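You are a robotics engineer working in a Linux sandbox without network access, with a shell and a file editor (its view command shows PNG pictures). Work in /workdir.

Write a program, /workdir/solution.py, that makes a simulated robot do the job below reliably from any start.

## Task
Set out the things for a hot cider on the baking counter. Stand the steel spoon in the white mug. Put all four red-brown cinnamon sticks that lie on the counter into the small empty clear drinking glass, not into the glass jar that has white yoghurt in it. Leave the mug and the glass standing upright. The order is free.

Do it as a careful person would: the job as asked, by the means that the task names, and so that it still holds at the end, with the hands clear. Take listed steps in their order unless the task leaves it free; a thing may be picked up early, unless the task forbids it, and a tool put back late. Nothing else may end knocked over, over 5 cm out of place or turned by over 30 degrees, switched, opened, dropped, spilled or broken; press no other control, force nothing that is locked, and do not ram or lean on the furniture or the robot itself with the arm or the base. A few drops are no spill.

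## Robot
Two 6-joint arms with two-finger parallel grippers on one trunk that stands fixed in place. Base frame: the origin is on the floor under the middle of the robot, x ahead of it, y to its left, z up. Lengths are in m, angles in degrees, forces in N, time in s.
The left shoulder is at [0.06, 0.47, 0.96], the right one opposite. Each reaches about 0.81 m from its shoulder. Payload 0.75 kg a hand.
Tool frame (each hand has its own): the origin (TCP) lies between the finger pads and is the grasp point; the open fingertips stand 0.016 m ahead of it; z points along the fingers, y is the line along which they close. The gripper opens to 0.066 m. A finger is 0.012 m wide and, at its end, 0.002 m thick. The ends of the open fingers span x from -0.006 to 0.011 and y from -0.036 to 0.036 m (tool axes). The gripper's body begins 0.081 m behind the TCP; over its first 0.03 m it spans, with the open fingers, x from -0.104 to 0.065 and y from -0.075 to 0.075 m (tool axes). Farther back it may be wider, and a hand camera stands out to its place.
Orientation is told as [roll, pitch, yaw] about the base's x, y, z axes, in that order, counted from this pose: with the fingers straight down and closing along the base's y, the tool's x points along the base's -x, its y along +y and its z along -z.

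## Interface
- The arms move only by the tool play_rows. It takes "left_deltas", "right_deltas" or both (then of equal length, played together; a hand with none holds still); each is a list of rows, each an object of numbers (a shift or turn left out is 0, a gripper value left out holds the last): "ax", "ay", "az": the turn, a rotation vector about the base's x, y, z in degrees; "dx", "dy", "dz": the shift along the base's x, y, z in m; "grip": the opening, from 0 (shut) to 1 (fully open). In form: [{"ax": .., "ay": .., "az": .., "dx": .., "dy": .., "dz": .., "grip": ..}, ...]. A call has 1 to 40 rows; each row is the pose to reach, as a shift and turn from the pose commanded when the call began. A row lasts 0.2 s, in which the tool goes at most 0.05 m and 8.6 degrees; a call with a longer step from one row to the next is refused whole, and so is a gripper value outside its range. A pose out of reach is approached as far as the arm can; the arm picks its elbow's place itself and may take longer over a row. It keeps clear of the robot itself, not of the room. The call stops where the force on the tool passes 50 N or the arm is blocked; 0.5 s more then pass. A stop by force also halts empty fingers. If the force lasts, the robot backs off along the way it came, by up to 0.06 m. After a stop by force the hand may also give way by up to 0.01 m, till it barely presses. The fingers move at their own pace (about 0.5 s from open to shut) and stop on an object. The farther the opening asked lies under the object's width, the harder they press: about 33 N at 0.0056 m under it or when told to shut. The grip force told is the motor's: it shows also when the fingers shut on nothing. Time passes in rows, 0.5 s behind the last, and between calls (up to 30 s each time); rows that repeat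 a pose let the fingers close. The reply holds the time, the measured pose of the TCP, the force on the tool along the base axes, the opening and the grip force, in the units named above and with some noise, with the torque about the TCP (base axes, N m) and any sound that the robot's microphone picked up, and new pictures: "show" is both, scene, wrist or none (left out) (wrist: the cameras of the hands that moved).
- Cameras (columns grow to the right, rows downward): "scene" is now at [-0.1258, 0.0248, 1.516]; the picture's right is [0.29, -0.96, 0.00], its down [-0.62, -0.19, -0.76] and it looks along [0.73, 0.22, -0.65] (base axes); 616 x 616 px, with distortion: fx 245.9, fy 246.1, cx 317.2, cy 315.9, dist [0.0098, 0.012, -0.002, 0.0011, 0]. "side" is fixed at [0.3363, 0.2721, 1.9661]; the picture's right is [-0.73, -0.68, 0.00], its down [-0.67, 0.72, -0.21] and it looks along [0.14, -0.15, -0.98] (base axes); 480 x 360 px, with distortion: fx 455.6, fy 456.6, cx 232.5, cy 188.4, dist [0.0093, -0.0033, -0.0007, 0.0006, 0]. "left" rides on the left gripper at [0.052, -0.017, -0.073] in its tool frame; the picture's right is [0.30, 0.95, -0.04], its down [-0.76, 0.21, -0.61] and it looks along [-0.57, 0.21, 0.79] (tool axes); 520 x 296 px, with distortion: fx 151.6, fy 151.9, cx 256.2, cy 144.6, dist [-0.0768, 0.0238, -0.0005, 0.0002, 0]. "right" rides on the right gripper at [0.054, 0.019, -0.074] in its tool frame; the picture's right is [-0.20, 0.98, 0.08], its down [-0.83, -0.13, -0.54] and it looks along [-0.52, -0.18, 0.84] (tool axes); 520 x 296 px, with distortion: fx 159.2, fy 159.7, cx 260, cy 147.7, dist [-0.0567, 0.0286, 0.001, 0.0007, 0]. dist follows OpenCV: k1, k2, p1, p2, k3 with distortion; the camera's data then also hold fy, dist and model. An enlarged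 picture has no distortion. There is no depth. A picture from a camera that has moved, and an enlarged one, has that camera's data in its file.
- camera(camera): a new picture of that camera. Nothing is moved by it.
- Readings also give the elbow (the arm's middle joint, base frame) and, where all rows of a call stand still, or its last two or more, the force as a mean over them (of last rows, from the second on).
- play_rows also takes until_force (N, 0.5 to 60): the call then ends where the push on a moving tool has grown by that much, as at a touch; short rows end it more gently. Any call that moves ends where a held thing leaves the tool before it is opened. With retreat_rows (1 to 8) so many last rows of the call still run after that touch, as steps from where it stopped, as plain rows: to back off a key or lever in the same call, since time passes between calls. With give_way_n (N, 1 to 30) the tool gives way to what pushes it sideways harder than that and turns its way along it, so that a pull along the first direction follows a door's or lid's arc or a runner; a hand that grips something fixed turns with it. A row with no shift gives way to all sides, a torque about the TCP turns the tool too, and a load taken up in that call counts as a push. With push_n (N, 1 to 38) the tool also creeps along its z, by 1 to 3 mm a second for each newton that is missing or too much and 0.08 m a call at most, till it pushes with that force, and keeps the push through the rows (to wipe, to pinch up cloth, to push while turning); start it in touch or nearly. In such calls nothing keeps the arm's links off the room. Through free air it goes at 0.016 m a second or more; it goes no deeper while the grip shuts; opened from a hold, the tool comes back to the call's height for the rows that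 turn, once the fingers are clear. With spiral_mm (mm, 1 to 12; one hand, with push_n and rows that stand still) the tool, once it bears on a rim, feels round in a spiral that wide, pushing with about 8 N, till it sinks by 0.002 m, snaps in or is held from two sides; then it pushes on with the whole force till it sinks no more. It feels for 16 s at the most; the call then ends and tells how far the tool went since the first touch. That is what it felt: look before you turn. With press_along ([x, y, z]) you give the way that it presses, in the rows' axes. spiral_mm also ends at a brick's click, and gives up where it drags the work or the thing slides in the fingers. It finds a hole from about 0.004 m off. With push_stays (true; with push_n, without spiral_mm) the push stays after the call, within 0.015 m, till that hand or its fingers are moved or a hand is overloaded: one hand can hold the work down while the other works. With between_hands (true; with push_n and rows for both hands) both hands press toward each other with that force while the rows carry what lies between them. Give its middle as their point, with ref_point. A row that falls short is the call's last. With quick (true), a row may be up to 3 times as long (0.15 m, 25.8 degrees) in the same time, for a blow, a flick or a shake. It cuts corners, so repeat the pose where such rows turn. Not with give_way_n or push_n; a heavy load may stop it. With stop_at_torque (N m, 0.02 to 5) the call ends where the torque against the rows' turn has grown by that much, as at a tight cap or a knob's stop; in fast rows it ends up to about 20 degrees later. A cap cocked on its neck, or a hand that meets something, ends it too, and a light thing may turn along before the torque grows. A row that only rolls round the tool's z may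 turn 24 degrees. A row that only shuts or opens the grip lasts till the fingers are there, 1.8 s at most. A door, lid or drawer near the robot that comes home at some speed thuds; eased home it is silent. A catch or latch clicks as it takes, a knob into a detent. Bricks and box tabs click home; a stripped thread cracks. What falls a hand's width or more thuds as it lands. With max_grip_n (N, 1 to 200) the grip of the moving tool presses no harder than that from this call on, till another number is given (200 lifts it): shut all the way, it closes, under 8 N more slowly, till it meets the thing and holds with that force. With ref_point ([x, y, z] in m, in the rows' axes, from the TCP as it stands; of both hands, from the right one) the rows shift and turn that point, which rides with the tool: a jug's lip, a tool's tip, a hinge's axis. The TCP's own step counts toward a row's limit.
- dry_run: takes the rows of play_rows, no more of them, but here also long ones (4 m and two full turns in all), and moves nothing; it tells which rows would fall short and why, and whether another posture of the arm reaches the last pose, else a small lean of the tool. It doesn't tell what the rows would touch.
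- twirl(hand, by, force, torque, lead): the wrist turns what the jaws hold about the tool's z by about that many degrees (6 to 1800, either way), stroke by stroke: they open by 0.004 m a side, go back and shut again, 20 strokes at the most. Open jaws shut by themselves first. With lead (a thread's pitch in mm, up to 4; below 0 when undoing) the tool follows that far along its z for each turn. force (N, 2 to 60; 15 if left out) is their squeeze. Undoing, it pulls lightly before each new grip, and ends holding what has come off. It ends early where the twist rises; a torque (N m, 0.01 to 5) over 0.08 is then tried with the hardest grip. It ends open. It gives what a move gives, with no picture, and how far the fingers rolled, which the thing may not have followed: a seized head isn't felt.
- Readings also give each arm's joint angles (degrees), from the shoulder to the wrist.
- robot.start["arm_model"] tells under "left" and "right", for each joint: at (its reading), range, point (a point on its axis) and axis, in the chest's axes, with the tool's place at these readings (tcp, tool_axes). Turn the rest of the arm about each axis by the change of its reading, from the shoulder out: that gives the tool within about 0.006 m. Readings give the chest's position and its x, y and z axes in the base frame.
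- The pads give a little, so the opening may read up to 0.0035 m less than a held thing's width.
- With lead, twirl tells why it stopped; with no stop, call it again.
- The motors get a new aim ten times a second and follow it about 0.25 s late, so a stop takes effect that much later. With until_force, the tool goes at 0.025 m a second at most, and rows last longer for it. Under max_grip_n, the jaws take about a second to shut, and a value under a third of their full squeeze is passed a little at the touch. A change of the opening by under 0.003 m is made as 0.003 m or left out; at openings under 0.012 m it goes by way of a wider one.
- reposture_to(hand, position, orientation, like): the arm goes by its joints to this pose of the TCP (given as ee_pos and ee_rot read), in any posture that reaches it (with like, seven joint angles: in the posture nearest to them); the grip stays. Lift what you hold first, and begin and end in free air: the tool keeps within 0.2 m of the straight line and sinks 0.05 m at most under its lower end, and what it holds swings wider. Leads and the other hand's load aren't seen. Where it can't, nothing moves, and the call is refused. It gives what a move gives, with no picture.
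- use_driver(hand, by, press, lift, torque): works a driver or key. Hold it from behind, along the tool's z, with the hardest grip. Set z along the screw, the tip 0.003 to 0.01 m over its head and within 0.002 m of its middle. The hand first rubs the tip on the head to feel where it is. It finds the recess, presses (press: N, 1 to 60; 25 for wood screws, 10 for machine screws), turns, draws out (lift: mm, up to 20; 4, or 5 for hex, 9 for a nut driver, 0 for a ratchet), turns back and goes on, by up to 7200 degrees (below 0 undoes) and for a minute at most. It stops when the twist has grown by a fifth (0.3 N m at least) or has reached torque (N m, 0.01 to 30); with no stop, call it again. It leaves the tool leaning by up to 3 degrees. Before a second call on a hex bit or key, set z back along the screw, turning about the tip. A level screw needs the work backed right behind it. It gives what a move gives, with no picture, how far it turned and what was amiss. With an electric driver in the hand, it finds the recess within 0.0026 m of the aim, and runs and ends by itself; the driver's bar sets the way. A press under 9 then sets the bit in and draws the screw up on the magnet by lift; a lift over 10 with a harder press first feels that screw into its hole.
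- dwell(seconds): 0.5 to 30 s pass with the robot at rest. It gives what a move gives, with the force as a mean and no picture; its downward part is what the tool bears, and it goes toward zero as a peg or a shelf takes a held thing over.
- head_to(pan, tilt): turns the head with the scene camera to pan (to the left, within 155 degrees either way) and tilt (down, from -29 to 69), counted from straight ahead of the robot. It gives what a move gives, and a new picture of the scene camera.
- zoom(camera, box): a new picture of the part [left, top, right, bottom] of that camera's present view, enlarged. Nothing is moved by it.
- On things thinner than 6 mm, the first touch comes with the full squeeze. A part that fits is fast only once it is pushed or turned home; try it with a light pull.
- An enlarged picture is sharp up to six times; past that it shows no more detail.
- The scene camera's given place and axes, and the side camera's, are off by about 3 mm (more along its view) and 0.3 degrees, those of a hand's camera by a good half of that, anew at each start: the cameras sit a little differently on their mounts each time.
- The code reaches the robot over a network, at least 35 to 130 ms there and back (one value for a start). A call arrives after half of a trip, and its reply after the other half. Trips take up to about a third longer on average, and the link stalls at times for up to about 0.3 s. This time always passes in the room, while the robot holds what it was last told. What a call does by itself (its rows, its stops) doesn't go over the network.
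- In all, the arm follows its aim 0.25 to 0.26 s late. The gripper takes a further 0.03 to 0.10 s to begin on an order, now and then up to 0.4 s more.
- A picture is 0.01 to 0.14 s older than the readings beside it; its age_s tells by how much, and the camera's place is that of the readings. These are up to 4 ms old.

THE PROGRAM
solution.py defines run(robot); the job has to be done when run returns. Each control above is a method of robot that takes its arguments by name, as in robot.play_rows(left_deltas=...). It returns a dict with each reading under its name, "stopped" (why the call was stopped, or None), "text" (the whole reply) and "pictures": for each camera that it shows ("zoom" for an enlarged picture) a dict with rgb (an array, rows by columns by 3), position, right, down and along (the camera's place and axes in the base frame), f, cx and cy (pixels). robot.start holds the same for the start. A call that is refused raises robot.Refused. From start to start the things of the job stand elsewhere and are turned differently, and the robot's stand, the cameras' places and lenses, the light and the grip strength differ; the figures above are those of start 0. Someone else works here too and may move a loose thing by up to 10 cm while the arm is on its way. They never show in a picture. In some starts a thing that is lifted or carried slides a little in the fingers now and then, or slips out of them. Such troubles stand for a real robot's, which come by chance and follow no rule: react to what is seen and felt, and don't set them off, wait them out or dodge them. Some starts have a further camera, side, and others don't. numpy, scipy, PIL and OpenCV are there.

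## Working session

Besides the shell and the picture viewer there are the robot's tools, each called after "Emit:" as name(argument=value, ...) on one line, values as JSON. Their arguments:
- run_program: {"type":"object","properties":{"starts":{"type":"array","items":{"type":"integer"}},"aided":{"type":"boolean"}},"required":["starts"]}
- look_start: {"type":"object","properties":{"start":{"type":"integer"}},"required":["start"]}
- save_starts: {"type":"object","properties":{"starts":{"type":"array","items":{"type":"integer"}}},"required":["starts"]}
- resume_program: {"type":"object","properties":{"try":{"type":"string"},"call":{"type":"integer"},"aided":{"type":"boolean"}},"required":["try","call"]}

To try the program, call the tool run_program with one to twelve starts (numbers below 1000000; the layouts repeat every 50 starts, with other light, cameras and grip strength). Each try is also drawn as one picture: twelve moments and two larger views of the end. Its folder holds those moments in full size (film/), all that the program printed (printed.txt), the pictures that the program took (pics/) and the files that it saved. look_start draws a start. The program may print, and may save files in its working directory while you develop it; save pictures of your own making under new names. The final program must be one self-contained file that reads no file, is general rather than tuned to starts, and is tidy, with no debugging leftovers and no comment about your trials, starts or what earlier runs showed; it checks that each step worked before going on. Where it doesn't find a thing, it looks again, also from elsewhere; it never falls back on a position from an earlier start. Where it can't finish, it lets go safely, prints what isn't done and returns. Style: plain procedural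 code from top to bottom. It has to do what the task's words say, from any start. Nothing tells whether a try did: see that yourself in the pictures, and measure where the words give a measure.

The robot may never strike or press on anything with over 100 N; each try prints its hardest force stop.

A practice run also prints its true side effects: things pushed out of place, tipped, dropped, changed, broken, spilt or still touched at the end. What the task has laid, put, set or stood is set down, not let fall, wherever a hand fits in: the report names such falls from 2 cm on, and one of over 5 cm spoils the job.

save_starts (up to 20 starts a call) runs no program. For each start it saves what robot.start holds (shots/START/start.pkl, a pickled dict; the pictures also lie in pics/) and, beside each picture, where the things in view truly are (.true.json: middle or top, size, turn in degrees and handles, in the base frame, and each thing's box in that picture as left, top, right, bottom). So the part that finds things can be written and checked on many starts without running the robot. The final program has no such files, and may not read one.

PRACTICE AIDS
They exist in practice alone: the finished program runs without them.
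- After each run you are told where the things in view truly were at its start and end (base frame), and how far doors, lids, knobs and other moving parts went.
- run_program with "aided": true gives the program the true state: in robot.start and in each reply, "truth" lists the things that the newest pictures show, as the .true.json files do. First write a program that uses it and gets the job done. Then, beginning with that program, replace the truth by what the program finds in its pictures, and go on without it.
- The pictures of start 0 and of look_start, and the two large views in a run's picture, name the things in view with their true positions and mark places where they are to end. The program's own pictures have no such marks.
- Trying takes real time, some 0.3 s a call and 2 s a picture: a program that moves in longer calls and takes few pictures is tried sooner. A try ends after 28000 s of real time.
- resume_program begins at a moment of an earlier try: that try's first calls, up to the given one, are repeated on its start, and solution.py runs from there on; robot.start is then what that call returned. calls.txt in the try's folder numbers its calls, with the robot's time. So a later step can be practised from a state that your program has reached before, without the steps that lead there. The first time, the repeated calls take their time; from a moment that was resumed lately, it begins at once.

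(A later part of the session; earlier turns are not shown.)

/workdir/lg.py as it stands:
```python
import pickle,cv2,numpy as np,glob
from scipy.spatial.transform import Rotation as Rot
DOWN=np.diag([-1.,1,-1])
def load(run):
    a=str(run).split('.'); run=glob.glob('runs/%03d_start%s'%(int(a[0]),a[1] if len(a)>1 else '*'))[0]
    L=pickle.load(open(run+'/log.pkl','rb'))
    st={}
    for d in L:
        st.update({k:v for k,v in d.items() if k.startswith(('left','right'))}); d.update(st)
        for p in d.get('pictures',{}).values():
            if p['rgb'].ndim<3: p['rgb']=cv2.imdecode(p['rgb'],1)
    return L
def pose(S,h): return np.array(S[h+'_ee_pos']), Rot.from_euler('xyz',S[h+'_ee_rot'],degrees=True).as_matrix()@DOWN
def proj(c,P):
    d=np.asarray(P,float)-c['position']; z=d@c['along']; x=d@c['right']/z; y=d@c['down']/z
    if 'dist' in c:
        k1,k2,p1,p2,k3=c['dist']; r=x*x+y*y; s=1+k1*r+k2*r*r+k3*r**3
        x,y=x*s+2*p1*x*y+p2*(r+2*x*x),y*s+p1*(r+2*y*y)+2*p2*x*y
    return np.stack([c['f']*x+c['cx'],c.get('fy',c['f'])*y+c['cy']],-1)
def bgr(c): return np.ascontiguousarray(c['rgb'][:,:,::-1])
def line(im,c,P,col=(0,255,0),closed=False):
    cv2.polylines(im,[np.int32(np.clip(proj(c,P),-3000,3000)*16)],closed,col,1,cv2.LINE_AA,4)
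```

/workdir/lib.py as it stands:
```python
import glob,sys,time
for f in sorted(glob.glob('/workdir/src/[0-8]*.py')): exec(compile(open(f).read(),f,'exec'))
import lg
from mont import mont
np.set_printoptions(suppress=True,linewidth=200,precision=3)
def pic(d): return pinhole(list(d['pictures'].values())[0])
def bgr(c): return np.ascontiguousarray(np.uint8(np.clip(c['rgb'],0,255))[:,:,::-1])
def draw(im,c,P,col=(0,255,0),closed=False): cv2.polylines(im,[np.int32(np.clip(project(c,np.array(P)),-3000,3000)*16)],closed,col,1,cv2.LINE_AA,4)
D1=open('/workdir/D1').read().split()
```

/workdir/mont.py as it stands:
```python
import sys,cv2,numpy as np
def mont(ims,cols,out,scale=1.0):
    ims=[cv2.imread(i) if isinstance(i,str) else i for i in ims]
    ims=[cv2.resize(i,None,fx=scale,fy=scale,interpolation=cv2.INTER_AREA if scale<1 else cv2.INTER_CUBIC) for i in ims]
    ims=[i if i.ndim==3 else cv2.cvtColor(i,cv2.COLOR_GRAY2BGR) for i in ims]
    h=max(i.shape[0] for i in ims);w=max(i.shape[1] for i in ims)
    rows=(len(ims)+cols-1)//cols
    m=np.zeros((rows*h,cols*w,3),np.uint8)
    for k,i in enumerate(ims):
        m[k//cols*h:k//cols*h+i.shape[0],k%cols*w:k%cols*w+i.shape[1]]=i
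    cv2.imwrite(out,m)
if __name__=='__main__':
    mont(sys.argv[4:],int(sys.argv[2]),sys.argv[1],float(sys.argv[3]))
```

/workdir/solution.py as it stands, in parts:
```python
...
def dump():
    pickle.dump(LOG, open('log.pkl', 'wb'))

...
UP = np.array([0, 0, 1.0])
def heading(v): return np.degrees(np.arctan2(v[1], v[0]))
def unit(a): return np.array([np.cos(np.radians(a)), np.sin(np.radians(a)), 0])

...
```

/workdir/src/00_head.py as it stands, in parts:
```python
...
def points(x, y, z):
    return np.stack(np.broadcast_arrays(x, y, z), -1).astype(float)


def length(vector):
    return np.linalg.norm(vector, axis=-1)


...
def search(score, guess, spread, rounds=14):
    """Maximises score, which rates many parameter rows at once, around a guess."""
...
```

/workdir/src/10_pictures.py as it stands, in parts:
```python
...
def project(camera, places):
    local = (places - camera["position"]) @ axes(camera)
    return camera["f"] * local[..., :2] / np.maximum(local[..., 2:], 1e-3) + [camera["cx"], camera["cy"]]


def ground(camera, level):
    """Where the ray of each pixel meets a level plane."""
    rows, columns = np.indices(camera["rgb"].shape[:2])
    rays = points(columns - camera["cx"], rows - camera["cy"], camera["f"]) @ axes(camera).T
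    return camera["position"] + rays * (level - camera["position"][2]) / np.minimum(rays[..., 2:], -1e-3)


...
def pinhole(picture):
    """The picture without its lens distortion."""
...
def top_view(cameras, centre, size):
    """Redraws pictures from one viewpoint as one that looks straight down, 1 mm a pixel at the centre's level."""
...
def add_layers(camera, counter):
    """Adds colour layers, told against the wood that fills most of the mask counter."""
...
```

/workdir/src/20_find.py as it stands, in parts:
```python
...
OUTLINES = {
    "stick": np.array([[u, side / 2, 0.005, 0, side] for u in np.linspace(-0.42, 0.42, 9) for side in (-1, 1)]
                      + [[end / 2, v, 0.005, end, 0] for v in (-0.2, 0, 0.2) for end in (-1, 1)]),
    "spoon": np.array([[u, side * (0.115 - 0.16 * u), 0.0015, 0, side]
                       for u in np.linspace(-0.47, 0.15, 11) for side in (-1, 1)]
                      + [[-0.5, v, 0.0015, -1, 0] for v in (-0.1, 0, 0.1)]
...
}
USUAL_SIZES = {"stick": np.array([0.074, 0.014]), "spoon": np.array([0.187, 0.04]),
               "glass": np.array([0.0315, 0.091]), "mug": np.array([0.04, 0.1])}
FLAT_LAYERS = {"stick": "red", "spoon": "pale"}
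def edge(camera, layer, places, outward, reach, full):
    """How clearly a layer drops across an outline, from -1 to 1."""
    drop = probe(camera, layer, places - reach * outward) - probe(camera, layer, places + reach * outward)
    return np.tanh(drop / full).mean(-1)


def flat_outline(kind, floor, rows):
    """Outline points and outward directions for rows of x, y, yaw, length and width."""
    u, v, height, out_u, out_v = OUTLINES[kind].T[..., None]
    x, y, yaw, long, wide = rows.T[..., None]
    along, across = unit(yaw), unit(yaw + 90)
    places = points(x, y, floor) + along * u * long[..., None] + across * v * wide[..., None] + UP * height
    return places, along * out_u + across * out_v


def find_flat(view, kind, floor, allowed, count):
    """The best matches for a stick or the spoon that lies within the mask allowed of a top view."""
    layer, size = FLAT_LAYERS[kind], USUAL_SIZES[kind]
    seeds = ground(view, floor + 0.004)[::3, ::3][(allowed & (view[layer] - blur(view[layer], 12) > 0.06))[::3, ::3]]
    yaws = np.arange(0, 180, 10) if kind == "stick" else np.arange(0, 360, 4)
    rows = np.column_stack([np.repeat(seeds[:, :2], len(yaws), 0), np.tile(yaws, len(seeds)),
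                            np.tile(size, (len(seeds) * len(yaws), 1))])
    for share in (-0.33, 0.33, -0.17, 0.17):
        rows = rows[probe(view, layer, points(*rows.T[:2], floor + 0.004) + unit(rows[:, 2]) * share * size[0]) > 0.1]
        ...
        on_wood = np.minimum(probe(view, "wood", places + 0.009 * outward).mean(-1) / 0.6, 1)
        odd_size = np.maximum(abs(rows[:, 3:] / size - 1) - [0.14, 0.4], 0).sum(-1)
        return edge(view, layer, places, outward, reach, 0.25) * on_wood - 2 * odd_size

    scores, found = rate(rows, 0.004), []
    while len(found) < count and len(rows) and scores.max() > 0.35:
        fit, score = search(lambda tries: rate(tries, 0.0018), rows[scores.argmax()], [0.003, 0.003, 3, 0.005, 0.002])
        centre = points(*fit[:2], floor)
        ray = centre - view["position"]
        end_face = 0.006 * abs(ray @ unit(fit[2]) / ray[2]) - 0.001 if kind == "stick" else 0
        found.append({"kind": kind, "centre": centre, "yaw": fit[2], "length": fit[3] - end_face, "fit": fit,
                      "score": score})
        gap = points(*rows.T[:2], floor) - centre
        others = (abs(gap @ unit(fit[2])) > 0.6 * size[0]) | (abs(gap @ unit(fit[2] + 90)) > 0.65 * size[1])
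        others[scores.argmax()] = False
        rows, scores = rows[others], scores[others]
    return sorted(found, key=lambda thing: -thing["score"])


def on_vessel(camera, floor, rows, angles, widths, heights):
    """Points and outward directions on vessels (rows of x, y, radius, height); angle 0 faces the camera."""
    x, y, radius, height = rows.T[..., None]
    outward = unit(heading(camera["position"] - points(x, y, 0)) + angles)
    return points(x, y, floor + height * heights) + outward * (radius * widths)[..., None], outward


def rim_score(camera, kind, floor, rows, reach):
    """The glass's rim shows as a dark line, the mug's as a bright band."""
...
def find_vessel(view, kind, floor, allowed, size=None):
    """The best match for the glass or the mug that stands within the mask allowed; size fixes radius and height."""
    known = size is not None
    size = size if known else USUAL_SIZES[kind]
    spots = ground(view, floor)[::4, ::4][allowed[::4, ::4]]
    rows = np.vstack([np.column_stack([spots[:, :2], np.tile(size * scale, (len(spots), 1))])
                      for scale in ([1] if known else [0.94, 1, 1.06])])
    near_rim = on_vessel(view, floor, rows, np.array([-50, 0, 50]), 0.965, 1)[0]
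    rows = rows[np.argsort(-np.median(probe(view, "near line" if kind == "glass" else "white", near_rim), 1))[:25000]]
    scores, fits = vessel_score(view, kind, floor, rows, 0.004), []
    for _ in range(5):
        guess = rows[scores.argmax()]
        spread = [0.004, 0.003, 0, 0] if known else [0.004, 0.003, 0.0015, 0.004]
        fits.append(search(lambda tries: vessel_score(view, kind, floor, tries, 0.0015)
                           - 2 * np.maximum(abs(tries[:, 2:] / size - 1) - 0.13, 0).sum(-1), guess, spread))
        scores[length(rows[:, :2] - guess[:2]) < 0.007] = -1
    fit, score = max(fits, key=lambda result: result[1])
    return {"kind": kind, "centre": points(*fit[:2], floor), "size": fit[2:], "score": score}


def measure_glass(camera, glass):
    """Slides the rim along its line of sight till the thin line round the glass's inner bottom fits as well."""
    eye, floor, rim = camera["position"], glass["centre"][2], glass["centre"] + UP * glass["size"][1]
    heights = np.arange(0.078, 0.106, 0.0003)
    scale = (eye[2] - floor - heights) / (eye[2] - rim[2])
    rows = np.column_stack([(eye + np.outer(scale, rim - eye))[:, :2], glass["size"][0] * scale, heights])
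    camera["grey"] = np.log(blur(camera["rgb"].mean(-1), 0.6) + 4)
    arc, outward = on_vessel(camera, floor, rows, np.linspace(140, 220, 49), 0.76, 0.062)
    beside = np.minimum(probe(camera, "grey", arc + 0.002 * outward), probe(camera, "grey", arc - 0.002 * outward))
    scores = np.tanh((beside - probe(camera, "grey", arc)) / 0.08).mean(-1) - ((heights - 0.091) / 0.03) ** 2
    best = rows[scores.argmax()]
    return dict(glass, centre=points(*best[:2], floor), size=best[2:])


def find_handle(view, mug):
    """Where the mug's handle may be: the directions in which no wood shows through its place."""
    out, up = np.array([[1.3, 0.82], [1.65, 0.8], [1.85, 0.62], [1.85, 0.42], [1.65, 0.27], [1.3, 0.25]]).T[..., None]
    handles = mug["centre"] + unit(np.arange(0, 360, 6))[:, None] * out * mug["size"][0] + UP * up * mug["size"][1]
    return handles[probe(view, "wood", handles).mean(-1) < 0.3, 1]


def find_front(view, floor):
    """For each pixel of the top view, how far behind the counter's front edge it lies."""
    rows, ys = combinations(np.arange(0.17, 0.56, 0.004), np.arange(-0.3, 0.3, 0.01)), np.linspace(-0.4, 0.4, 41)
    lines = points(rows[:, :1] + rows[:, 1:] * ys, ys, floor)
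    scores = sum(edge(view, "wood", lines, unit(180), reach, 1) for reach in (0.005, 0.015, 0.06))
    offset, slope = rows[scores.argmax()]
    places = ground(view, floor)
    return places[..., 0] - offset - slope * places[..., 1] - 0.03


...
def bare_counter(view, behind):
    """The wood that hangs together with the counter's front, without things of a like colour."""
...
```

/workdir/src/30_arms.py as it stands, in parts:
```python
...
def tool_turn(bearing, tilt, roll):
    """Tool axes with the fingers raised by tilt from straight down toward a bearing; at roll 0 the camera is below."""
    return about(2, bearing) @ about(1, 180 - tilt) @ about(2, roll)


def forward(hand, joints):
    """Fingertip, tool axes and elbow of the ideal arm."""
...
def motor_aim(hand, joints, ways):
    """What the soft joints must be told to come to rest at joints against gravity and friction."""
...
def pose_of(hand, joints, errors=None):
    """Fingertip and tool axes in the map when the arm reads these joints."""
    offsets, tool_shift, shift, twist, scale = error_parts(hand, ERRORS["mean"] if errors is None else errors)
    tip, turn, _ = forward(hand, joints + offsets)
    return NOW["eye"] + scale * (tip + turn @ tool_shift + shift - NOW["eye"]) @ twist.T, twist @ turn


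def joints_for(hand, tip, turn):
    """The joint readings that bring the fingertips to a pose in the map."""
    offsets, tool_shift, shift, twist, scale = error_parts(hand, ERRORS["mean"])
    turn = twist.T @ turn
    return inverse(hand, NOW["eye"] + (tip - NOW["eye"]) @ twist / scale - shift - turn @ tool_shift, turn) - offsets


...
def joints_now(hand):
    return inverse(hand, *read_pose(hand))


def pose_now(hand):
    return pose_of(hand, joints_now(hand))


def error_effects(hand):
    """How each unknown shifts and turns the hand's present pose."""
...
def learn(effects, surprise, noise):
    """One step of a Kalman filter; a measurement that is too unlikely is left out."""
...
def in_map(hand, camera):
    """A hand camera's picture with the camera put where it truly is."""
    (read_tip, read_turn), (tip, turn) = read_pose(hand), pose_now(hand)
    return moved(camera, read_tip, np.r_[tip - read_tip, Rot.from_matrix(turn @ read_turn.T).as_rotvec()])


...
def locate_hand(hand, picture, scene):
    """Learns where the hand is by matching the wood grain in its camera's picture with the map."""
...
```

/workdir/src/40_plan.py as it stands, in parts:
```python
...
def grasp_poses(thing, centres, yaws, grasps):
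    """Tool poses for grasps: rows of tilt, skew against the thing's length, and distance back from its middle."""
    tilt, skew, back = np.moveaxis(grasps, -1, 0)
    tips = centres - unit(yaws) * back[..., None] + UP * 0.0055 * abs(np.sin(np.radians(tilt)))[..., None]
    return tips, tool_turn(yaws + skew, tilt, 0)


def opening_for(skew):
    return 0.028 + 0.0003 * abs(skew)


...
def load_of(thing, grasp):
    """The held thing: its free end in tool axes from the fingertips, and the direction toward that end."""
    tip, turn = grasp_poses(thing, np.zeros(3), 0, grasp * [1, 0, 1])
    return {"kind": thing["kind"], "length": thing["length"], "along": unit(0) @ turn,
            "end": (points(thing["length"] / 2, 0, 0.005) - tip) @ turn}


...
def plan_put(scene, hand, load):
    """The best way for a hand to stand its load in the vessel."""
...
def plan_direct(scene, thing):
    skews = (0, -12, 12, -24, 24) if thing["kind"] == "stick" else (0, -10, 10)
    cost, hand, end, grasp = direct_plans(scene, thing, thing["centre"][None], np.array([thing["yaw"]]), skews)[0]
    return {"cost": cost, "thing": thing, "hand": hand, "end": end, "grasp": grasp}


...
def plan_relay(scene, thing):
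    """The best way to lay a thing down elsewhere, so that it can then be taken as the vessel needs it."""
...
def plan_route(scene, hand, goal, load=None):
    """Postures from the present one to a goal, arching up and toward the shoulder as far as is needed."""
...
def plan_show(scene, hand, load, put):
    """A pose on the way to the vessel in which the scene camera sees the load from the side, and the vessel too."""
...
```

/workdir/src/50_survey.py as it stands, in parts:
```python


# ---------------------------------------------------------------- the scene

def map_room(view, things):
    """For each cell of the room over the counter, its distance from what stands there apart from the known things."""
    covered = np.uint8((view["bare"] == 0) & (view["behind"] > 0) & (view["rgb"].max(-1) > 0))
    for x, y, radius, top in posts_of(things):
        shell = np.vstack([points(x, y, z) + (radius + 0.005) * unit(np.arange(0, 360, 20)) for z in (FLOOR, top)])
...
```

View /workdir/v/m1.png

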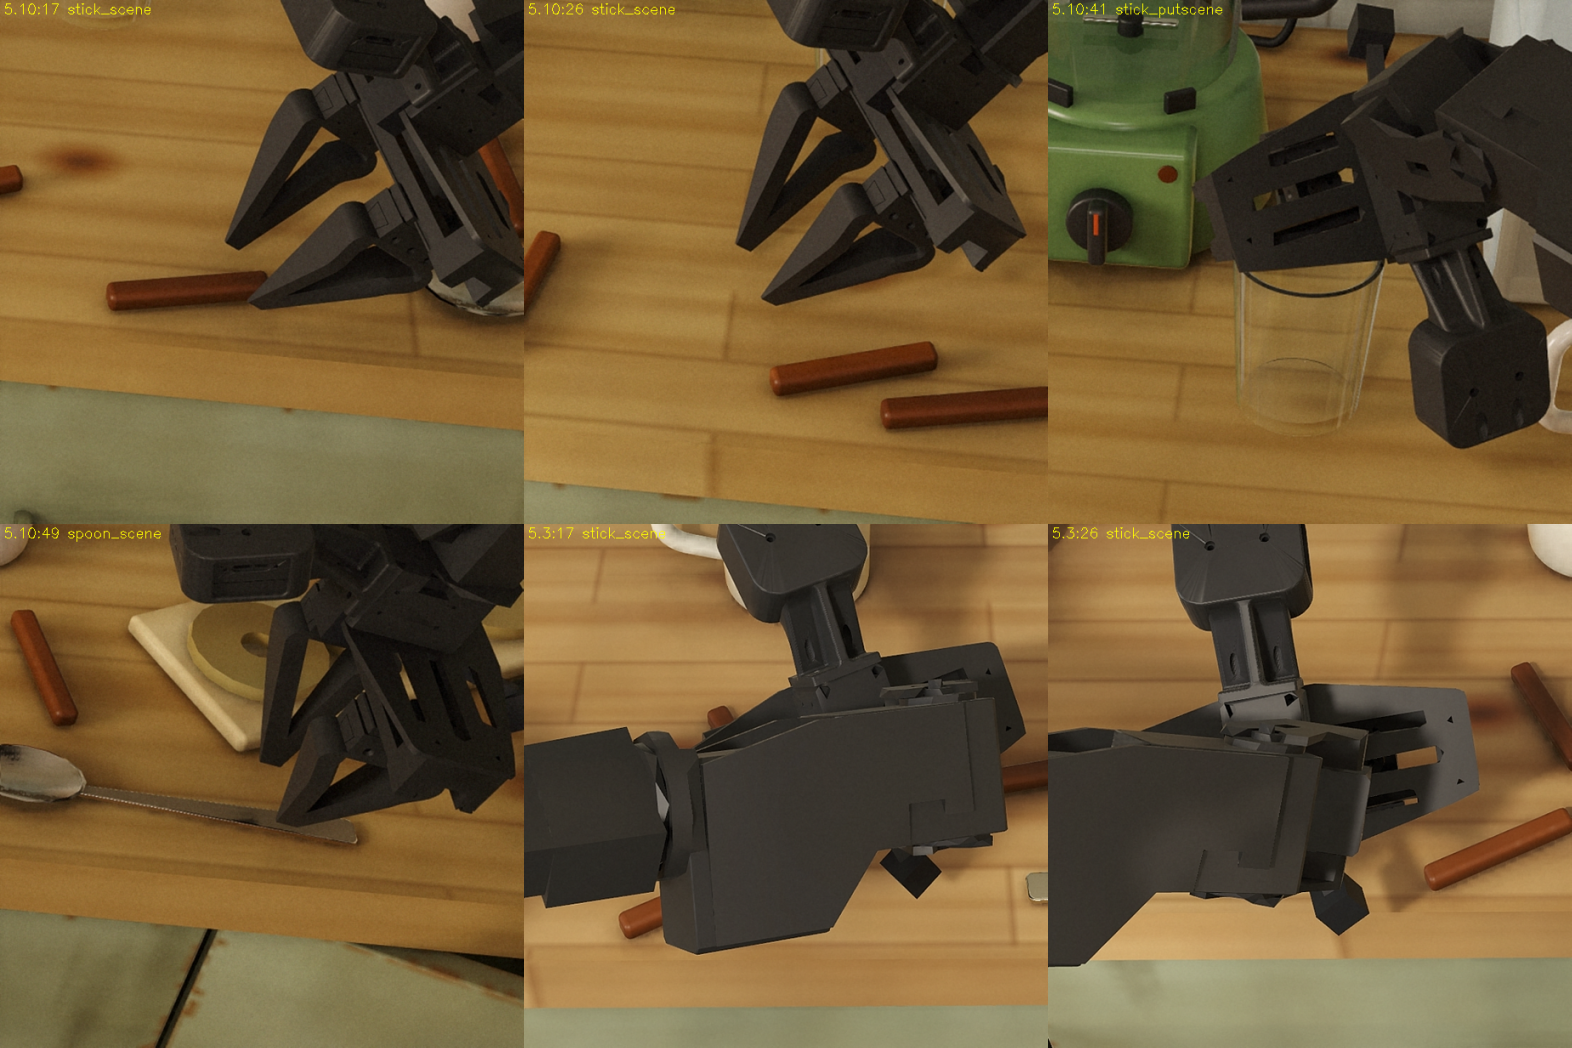

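```bash
cd /workdir && python3 - <<'E'
s=open('src/20_find.py').read()
s=s.replace('"stick": np.array([0.074, 0.014])','"stick": np.array([0.071, 0.012])')
old=s[s.index('def flat_outline'):s.index('def find_flat')]
s=s.replace(old,'''def flat_outline(camera, kind, rows):
    """Outline points and outward directions for rows of x, y, yaw, length and width."""
    u, v, height, out_u, out_v = OUTLINES[kind].T[..., None]
    x, y, yaw, long, wide = rows.T[..., None]
    along, across = unit(yaw), unit(yaw + 90)
    places = points(x, y, FLOOR) + along * u * long[..., None] + across * v * wide[..., None] + UP * height
    outward, rays = along * out_u + across * out_v, places - camera["position"]
    if kind == "stick":  # The camera sees the upper edge of a far side and the lower edge of a near one.
        places[..., 2] -= 0.0033 * np.tanh(2 * (rays * outward).sum(-1) / rays[..., 2])
    return places, outward


''')
s=s.replace('flat_outline(kind, floor, rows)','flat_outline(view, kind, rows)')
old=s[s.index('        ray = centre - view'):s.index('        gap = points')]
s=s.replace(old,'''        found.append({"kind": kind, "centre": centre, "yaw": fit[2], "length": fit[3], "width": fit[4], "score": score})
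''')
s=s.replace('eye, floor, rim = camera["position"], glass["centre"][2], glass','eye, rim = camera["position"], glass')
s=s.replace('kind, floor, ','kind, ').replace('camera, floor, ','camera, ').replace('view, floor, rows','view, rows').replace('def find_front(view, floor)','def find_front(view)').replace('floor','FLOOR')
s=s.replace('''def on_vessel''','''def refind_flat(camera, thing):
    """A stick or the spoon as a hand camera sees it, close to where it should be."""
    kind, size = thing["kind"], 2 * int(500 * thing["length"]) + 100
    view = add_layers(top_view([camera], thing["centre"], (size, size)), True)

    def rate(rows, reach):
        return edge(view, FLAT_LAYERS[kind], *flat_outline(view, kind, rows), reach, 0.25)

    guess = [*thing["centre"][:2], thing["yaw"], thing["length"], thing["width"]]
    guess, _ = search(lambda rows: rate(rows, 0.005), guess, [0.005, 0.005, 3, 0, 0])
    fit, score = search(lambda rows: rate(rows, 0.0025), guess, [0.002, 0.002, 1, 0, 0])
    return dict(thing, centre=points(*fit[:2], FLOOR), yaw=fit[2], score=score)


def on_vessel''',1)
s=s.replace('''def find_handle''','''def refind_vessel(camera, vessel):
    """The glass or the mug by its rim as a hand camera sees it, close to where it should be."""
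    view = add_layers(top_view([camera], vessel["centre"] + UP * vessel["size"][1], (160, 160)), True)
    guess = [*vessel["centre"][:2], *vessel["size"]]
    guess, _ = search(lambda rows: rim_score(view, vessel["kind"], rows, 0.003), guess, [0.006, 0.006, 0, 0])
    fit, score = search(lambda rows: rim_score(view, vessel["kind"], rows, 0.0015), guess, [0.002, 0.002, 0, 0])
    return dict(vessel, centre=points(*fit[:2], FLOOR), score=score)


def find_handle''',1)
open('src/20_find.py','w').write(s)
E
cat >> src/50_survey.py <<'E'


def call(control, **arguments):
    """Calls one of the robot's controls and keeps its readings."""
    reply = control(**arguments)
    NOW.update(reply)
    return reply


def hand_picture(robot, hand):
    return pinhole(call(robot.camera, camera=hand)["pictures"][hand])


def zoom_at(robot, place, half):
    """An enlarged picture of the scene camera that takes in half a width to either side of a place."""
    camera = NOW["scene camera"]
    reach = half * camera["f"] / ((place - camera["position"]) @ camera["along"])
    box = np.clip(project(camera, place) + [[-reach], [reach]], 0, camera["rgb"].shape[1::-1])
    return pinhole(call(robot.zoom, camera="scene", box=[int(side) for side in box.ravel()])["pictures"]["zoom"])


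def look_at_vessel(robot, vessel, within, size):
    """Finds a vessel in a close picture, within a distance of where it was."""
    kind, middle = vessel["kind"], vessel["centre"] + 0.05 * UP
    camera, side = zoom_at(robot, middle, 0.09 + within), int(2000 * within) + 280
    view = top_view([camera], vessel["centre"] + 0.06 * unit(heading(middle - NOW["eye"])), (side, side))
    add_layers(view, True)
    found = find_vessel(view, kind, length(ground(view, FLOOR) - vessel["centre"]) < within, size)
    if kind == "mug":
        return dict(found, handle=find_handle(view, found))
    return measure_glass(camera, found) if size is None else found


def survey(robot, earlier):
    """Maps the counter with the scene camera and finds the things of the job on it."""
    tiles = [zoom_at(robot, points(0.5, y, FLOOR), 0.28) for y in (0.45, 0, -0.45)]
    view = top_view(tiles, points(0.55, 0, FLOOR), (800, 1400))
    x, y, _ = np.moveaxis(ground(view, FLOOR), -1, 0)
    add_layers(view, (x > 0.4) & (x < 0.7))
    view["behind"] = find_front(view)
    view["bare"] = np.float32(bare_counter(view, view["behind"]))
    allowed, scene = (view["behind"] > -0.005) & (x < 0.82) & (abs(y) < 0.62), {"view": view}
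    for kind in ("glass", "mug"):
        size = earlier[kind]["size"] if earlier else None
        scene[kind] = look_at_vessel(robot, find_vessel(view, kind, allowed, size), 0.02, size)
    glass = scene["glass"]
    shell = on_vessel(view, np.r_[glass["centre"][:2], glass["size"]], np.arange(0, 360, 10), 1, np.arange(36) % 2)[0]
    outside = cv2.fillConvexPoly(np.uint8(allowed), cv2.convexHull(np.int32(project(view, shell))), 0) > 0
    scene["sticks"] = [stick for stick in find_flat(view, "stick", outside, 7) if stick["score"] > 0.55][:4]
    scene["spoons"] = [spoon for spoon in find_flat(view, "spoon", allowed, 2) if spoon["score"] > 0.65][:1]
    scene["things"] = [scene["glass"], scene["mug"]] + scene["sticks"] + scene["spoons"]
    scene["room"] = map_room(view, scene["things"])
    return scene
E
cat > src/60_move.py <<'E'


# ---------------------------------------------------------------- moving

HELD_AT = {}  # Per hand: the posture that its present command stands for, and the ways in which its joints last turned.


def rows_between(hand, start, aims, pace):
    """Rows for play_rows that lead through these motor aims in steps that the arm accepts."""
    poses = [forward(hand, start)[:2]]
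    for aim in aims:
        for count in range(1, 200):
            tips, turns, _ = forward(hand, np.linspace(start, aim, count + 1))
            steps = Rot.from_matrix(turns[1:] @ np.swapaxes(turns[:-1], 1, 2)).magnitude()
            if length(np.diff(tips, axis=0)).max() < pace and max(np.degrees(steps).max(), abs(aim - start).max() / count) < 8:
                break
        poses += zip(tips[1:], turns[1:])
        start = aim
    return [(tip - TCP_TO_TIP * turn[:, 2], turn) for tip, turn in poses]


def play(robot, hand, postures, opening=None, pace=0.04, pressing=False, **options):
    """Moves an arm through postures. Returns whether it got through without a stop."""
    joints, ways = HELD_AT[hand]
    start, aims = motor_aim(hand, joints, ways), []
    for posture in postures:
        ways, joints = np.clip(ways + (posture - joints) / 0.1, -1, 1), posture
        aims.append(motor_aim(hand, joints, ways))
    poses = rows_between(hand, start, aims, pace)
    grip = {} if opening is None else {"grip": float(np.clip(opening / FULL_OPENING, 0, 1))}
    for first in range(0, len(poses) - 1, 40):
        origin, attitude = poses[first]
        steps = [np.r_[place - origin, Rot.from_matrix(turn @ attitude.T).as_rotvec(degrees=True)]
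                 for place, turn in poses[first + 1:first + 41]]
        rows = [dict(zip(("dx", "dy", "dz", "ax", "ay", "az"), step.tolist()), **grip) for step in steps]
        if call(robot.play_rows, **{hand + "_deltas": rows}, **options)["stopped"]:
            HELD_AT[hand] = joints_now(hand), np.zeros(6)
            return False
    HELD_AT[hand] = joints if pressing else joints_now(hand), ways
    return True


def straight(robot, hand, tip, turn, **options):
    """Moves the fingertips along a straight line."""
    start, attitude = pose_of(hand, HELD_AT[hand][0])
    shares = np.linspace(0, 1, 2 + int(length(tip - start) / 0.015))[1:, None]
    turns = Rot.from_rotvec(shares * Rot.from_matrix(turn @ attitude.T).as_rotvec()).as_matrix() @ attitude
    return play(robot, hand, joints_for(hand, start + shares * (tip - start), turns), **options)


def settle(robot, hand, tip, turn, **options):
    """Goes straight to a pose and corrects till the fingertips are there."""
    for _ in range(4):
        if not straight(robot, hand, tip, turn, **options):
            return False
        if length(pose_now(hand)[0] - tip) < 0.002:
            return True
    return length(pose_now(hand)[0] - tip) < 0.006


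def travel(robot, scene, hand, tip, turn, load=None, **options):
    return play(robot, hand, plan_route(scene, hand, joints_for(hand, tip, turn), load), **options)


def set_fingers(robot, hand, opening, **options):
    return play(robot, hand, [HELD_AT[hand][0]] * 3, opening, pressing=True, **options)


def rest_pose(hand):
    return SHOULDERS[hand] + [0.2, 0, 0.25], tool_turn(0, 10, 0)
E
cat > src/70_job.py <<'E'


# ---------------------------------------------------------------- the job

def holds(hand, kind):
    return (0.005 if kind == "stick" else 0.003) < NOW[hand + "_finger_gap"] < 0.017


def touch_down(robot, hand, tip, turn):
    """Lowers the fingertips till the counter holds them up, and learns its height from that."""
    for depth in (0.005, 0.009, 0.013):
        if not straight(robot, hand, tip - depth * UP, turn, pace=0.012, pressing=True):
            return False
        above = pose_now(hand)[0][2] - tip[2]
        if above + depth > 0.0035:
            learn(error_effects(hand)[2:3], np.array([-above]), 0.001 ** 2)
            return above < 0.007
    return False


def take(robot, scene, plan):
    """Picks a thing up. Returns the load, or None if the hand stays empty."""
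    hand, thing, grasp = plan["hand"], plan["thing"], plan["grasp"]
    tip, turn = grasp_poses(thing, thing["centre"], thing["yaw"] + plan["end"], grasp)
    if not travel(robot, scene, hand, tip + 0.06 * UP, turn, opening=opening_for(grasp[1]), max_grip_n=200):
        return None
    for height in (0.04, 0.015):
        picture = hand_picture(robot, hand)
        locate_hand(hand, picture, scene)
        seen = refind_flat(in_map(hand, picture), thing)
        if seen["score"] < 0.4:
            return None
        tip, turn = grasp_poses(seen, seen["centre"], seen["yaw"] + plan["end"], grasp)
        if not settle(robot, hand, tip + height * UP, turn):
            return None
    if touch_down(robot, hand, tip, turn):
        set_fingers(robot, hand, 0)
    if not holds(hand, thing["kind"]):
        set_fingers(robot, hand, opening_for(grasp[1]))
    straight(robot, hand, tip + 0.06 * UP, turn, pace=0.02)
    return load_of(thing, grasp) if holds(hand, thing["kind"]) else None


def lay(robot, scene, hand, load, tip, turn):
    """Lays the load flat on the counter."""
    if travel(robot, scene, hand, tip + 0.05 * UP, turn, load):
        locate_hand(hand, hand_picture(robot, hand), scene)
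        if settle(robot, hand, tip + 0.015 * UP, turn):
            touch_down(robot, hand, tip, turn)
        set_fingers(robot, hand, opening_for(0))
        straight(robot, hand, tip + 0.06 * UP, turn)


def put(robot, scene, hand, load):
    """Stands the load in its vessel."""
    plan, vessel = plan_put(scene, hand, load), scene[VESSEL_OF[load["kind"]]]
    if not travel(robot, scene, hand, *plan_show(scene, hand, load, plan), load):
        return
    locate_hand(hand, hand_picture(robot, hand), scene)
    tip, turn = pose_now(hand)
    zoom_at(robot, tip + turn @ load["end"] / 2, 0.12)
    if not travel(robot, scene, hand, plan["hover"] + 0.01 * UP, plan["turn"], load):
        return
    for _ in range(2):
        picture = hand_picture(robot, hand)
        locate_hand(hand, picture, scene)
        seen = refind_vessel(in_map(hand, picture), vessel)
        settle(robot, hand, plan["hover"], plan["turn"])
    zoom_at(robot, vessel["centre"] + 0.1 * UP, 0.14)
    settle(robot, hand, plan["hover"] - 0.035 * UP, plan["turn"], pace=0.02)
    hand_picture(robot, hand)
    straight(robot, hand, plan["tip"], plan["turn"], pace=0.01, pressing=True, **({"max_grip_n": 4} if load["kind"] == "stick" else {}))
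    hand_picture(robot, hand)
    set_fingers(robot, hand, NOW[hand + "_finger_gap"] + 0.006 if load["kind"] == "stick" else 0.03)
    hand_picture(robot, hand)
    straight(robot, hand, plan["tip"] - 0.05 * plan["turn"][:, 2] + 0.02 * UP, plan["turn"], pace=0.02)
    hand_picture(robot, hand)


def next_plan(scene):
    """What to take next: the sticks first, the easiest of them first."""
    things = scene["sticks"] or scene["spoons"]
    best = min((plan_direct(scene, thing) for thing in things), key=lambda plan: plan["cost"])
    if best["cost"] > 4:
        relay = min((plan_relay(scene, thing) for thing in things), key=lambda plan: plan["cost"])
        if relay["cost"] + 3 < best["cost"]:
            return relay
    return best


def run(robot):
    NOW.update(robot.start)
    NOW["scene camera"] = pinhole(call(robot.head_to, pan=0, tilt=45)["pictures"]["scene"])
    NOW["eye"] = NOW["scene camera"]["position"]
    for hand in HANDS:
        HELD_AT[hand] = joints_now(hand), np.zeros(6)
        play(robot, hand, [joints_for(hand, *rest_pose(hand))])
    scene = survey(robot, None)
    for hand in HANDS:
        locate_hand(hand, hand_picture(robot, hand), scene)
    for _ in range(8):
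        if not scene["sticks"] and not scene["spoons"]:
            break
        plan = next_plan(scene)
        if plan["cost"] > 30:
            break
        hand = plan["hand"]
        load = take(robot, scene, plan)
        if load and "lay" in plan:
            lay(robot, scene, hand, load, *plan["lay"])
        elif load:
            put(robot, scene, hand, load)
        travel(robot, scene, hand, *rest_pose(hand))
        scene = survey(robot, scene)
E
cat > src/90_debug.py <<'E'


# ---- DEBUG WRAPPER (development only)
import pickle, traceback, time
_LOG, _TXT, _STACK = [], [], []
def _fmt(x):
    if isinstance(x, dict): return '{' + ' '.join('%s=%s' % (k, _fmt(v)) for k, v in x.items() if k in ('kind', 'centre', 'yaw', 'length', 'size', 'score', 'cost', 'hand', 'end', 'grasp', 'thing', 'bearing', 'tilt', 'tip', 'sticks', 'spoons', 'glass', 'mug', 'along', 'lay')) + '}'
    if isinstance(x, (list, tuple)): return '[' + ' '.join(_fmt(v) for v in x) + ']'
    if isinstance(x, np.ndarray): return '(' + ','.join('%.4g' % round(v, 4) for v in x) + ')' if x.ndim == 1 and len(x) < 8 else '.'
    if isinstance(x, float): return '%.4g' % round(x, 4)
    return str(x)
def _say(*a):
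    _TXT.append('%d ' % (len(_LOG) - 1) + ' '.join(_fmt(x) for x in a))
def _lite(x):
    if isinstance(x, dict): return {k: _lite(v) for k, v in x.items()}
    if isinstance(x, (list, tuple)): return [_lite(v) for v in x]
    if isinstance(x, np.ndarray): return x if x.size < 2000 else None
    return x if isinstance(x, (int, float, str, bool, np.generic)) else None
def _trace(name, show=True):
    f = globals().get(name)
    if f is None: return
    def g(*a, **k):
        _STACK.append(name); ent = _LOG[-1]; err = dict(ERRORS)
        try: r = f(*a, **k)
        finally: _STACK.pop()
        if show and not any(s.startswith(('next_plan', 'plan_')) for s in _STACK):
            _say(name, r, *([a[1] * ([1000] * 3 + [57.3] * 3)[:len(a[1])]] if name == 'learn' else []))
            _LOG[-1].setdefault('trace', []).append((name, _lite(a), _lite(r), err))
        return r
    globals()[name] = g
class _Robot:
    def __init__(s, r): s.r = r; s.start = r.start; s.Refused = r.Refused; s.note('start', {}, r.start)
    def note(s, name, k, r):
        d = dict(r); d['tag'] = '/'.join([x for x in _STACK[:2]] + [name + str(k.get('camera', ''))]); d['args'] = k; d['errors'] = ERRORS['mean']; d['held'] = dict(HELD_AT)
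        d['pictures'] = {c: dict(p, rgb=cv2.imencode('.png', np.ascontiguousarray(p['rgb']))[1]) for c, p in r.get('pictures', {}).items()}
        _LOG.append(d)
        if r.get('stopped'): _say('STOPPED', d['tag'], r['stopped'])
        if 'sound' in r['text'] or 'hear' in r['text']: _say('SOUND', d['tag'], [l for l in r['text'].split('\n') if 'sound' in l or 'hear' in l])
    def __getattr__(s, name):
        def f(**k):
            r = getattr(s.r, name)(**k); s.note(name, k, r); return r
        return f
_run = run
def run(robot):
    for n in 'survey next_plan take lay put plan_put plan_show touch_down locate_hand learn refind_flat refind_vessel measure_load find_load look_further is_filled check_vessel'.split(): _trace(n)
    for n in 'settle travel set_fingers straight look_at_vessel'.split(): _trace(n, False)
    try: _run(_Robot(robot))
    except Exception: _say(traceback.format_exc()); print(traceback.format_exc()[-600:])
    pickle.dump(_LOG, open('log.pkl', 'wb')); open('trace.txt', 'w').write('\n'.join(_TXT) + '\n')
E
cat > mk.sh <<'E'
#!/bin/bash
cd /workdir; if [ "$1" = final ]; then cat src/[0-8]*.py > solution.py; else cat src/[0-9]*.py > solution.py; fi; python3 -c "import solution"; wc -l solution.py
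E
chmod +x mk.sh; ./mk.sh; df -h /workdir | tail -1
cat > t12.py <<'E'
from lib import *; import lib,pickle
ims=[]
for r in sys.argv[1:] or D1:
    L=lg.load(r)
    v=top_view([pic(d) for d in L if d['tag'].startswith('tile')],np.array([0.55,0,FLOOR]),(800,1400)); g=ground(v,FLOOR); al=(g[...,0]>0.4)&(g[...,0]<0.7)
    add_layers(v,al); v['behind']=find_front(v); v['bare']=np.float32(bare_counter(v,v['behind'])); al=(v['behind']>0)&(g[...,0]<0.8)
    st=[s for s in find_flat(v,'stick',al,6) if s['score']>0.55]; sp=find_flat(v,'spoon',al,2)[:1]; G=measure_glass(pic([d for d in L if d['tag']=='glass'][0]),find_vessel(v,'glass',al)); M=find_vessel(v,'mug',al); M['handle']=find_handle(v,M)
    room=map_room(v,[G,M]+st+sp); hm=(room<0).sum(-1)[::-1,::-1]; hm=cv2.resize(np.uint8(np.clip(hm*10,0,255)),(1400,800),interpolation=0); im=bgr(v); im[hm>0]=im[hm>0]*0.4+cv2.applyColorMap(hm,cv2.COLORMAP_JET)[hm>0]*0.6; ims.append(im[:700,100:1300])
    NOW['eye']=v['position']; ERRORS.update(mean=np.zeros(25),cover=np.diag(np.square(DOUBTS))); o=[]; t0=time.time()
    for d in L:
        for h in HANDS:
            if h in d['pictures']:
                NOW.update(d); p=pinhole(d['pictures'][h]); ok=locate_hand(h,p,{'view':v})
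                if d['tag']=='start': continue
                if 'hand' in d['tag']:
                    tip,turn=pose_now(h); t=min(st if 'stick' in d['tag'] else sp,key=lambda t:length(t['centre']-tip-0.02*unit(heading(turn[:,2])))); s=refind_flat(in_map(h,p),t)
                else: t=G if 'stick' in d['tag'] else M; s=refind_vessel(in_map(h,p),t)
                o.append('%s %.2f %.0f,%.0f'%(d['tag'].replace('stick_','').replace('spoon_','S').replace('hand_','h').replace('put_','p')[:3],s['score'],*(s['centre']-t['centre'])[:2]*1000))
    print(r,len(st),' | '.join(o))
mont(ims[:12],3,'v/m1.png',0.44)
E
python3 t12.py
```

```text
1041 solution.py
/dev/vda        252G  1.9G   80G   3% /
4 4 h70 0.79 0,1 | h22 0.58 1,2 | h70 0.82 -1,1 | h22 0.62 1,1 | p90 0.19 -0,1 | p45 0.29 -1,0 | Sh7 0.83 -1,-2 | Sh2 0.74 -1,-0 | Sp1 0.31 4,-13 | Sp3 0.23 6,-13
5.0 6 h70 0.65 -1,-1 | h22 0.51 0,0 | h70 0.64 -0,0 | h22 0.49 0,0 | p90 0.19 3,-2 | p45 0.29 -0,-1
5.1 4 h70 0.39 3,1 | h22 0.26 2,1 | h70 0.68 1,-1 | h22 0.54 1,-1 | p90 0.32 1,2 | p45 0.36 0,1
5.3 4 h70 0.65 1,2 | h22 0.43 1,0 | h70 0.78 1,0 | h22 0.61 2,1 | p90 0.36 0,0 | p45 0.40 0,-0 | Sh7 0.82 -0,1 | Sh2 0.87 -0,2 | Sp1 0.17 2,6 | Sp3 0.25 -1,3
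5.6 4 h70 0.76 1,3 | h22 0.61 -0,1 | h70 0.68 2,2 | h22 0.17 -2,-6 | p90 0.21 -2,-3 | p45 0.34 -1,0 | Sh7 0.82 -2,-1 | Sh2 0.82 -1,-1 | Sp1 0.48 -1,-0 | Sp3 0.34 -0,-3
5.8 4 h70 0.84 0,-1 | h22 0.75 -0,-1 | h70 0.85 0,-0 | h22 0.77 0,-1 | p90 0.36 -1,0 | p45 0.48 -1,-1 | Sh7 0.83 2,-5 | Sh2 0.81 0,-2 | Sp1 0.48 1,-2 | Sp3 0.27 2,-1
5.9 4 h70 0.77 2,-3 | h22 0.72 -0,-1 | h70 0.68 3,0 | h22 0.52 0,-1 | p90 0.29 -0,0 | p45 0.40 -1,-0 | Sh7 0.80 -0,-4 | Sh2 0.78 -1,-4 | Sp1 0.45 2,0 | Sp3 0.34 -14,-17
5.10 4 h70 0.30 1,-1 | h22 0.25 5,2 | h70 0.43 2,-8 | h22 -0.00 -5,11 | p90 0.21 1,2 | p45 0.30 0,-0 | Sh7 0.83 -1,-0 | Sh2 0.79 -1,-0 | Sp1 0.42 2,1 | Sp3 0.32 3,-6
5.11 6 h70 0.80 3,-1 | h22 0.51 1,-1 | h70 0.58 9,9 | h22 0.55 0,-1 | p90 0.14 1,-0 | p45 0.28 1,-0 | Sh7 0.85 -1,1 | Sh2 0.81 -1,0 | Sp1 0.27 -22,11 | Sp3 0.34 -19,-5
5.13 4 h70 0.81 3,14 | h22 0.69 2,11 | h70 0.87 -3,0 | h22 0.72 -2,0 | p90 0.14 16,-1 | p45 0.22 2,13 | Sh7 0.73 0,-2 | Sh2 0.62 -0,-1 | Sp1 0.22 3,-7 | Sp3 0.27 9,-12
5.14 4 h70 0.35 3,0 | h22 0.49 -2,1 | h70 0.46 19,-2 | h22 0.67 1,1 | p90 0.19 2,-10 | p45 0.21 0,-5 | Sh7 0.89 1,2 | Sh2 0.91 0,1 | Sp1 0.46 -0,-1 | Sp3 0.28 1,-1
5.16 4 h70 0.68 -5,-7 | h22 0.64 0,2 | h70 0.79 0,-0 | h22 0.60 -2,2 | p90 0.22 0,1 | p45 0.31 -3,-3 | Sh7 0.82 -0,1 | Sh2 0.92 -0,-1 | Sp1 0.30 -10,-14 | Sp3 0.32 1,21
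5.17 4 h70 0.67 1,-0 | h22 0.68 0,-0 | h70 0.65 1,-1 | h22 0.52 1,-0 | p90 0.25 2,-2 | p45 0.28 1,-2 | Sh7 0.76 -1,-1 | Sh2 0.82 -0,-0 | Sp1 0.37 -1,2 | Sp3 0.44 -1,-24
```

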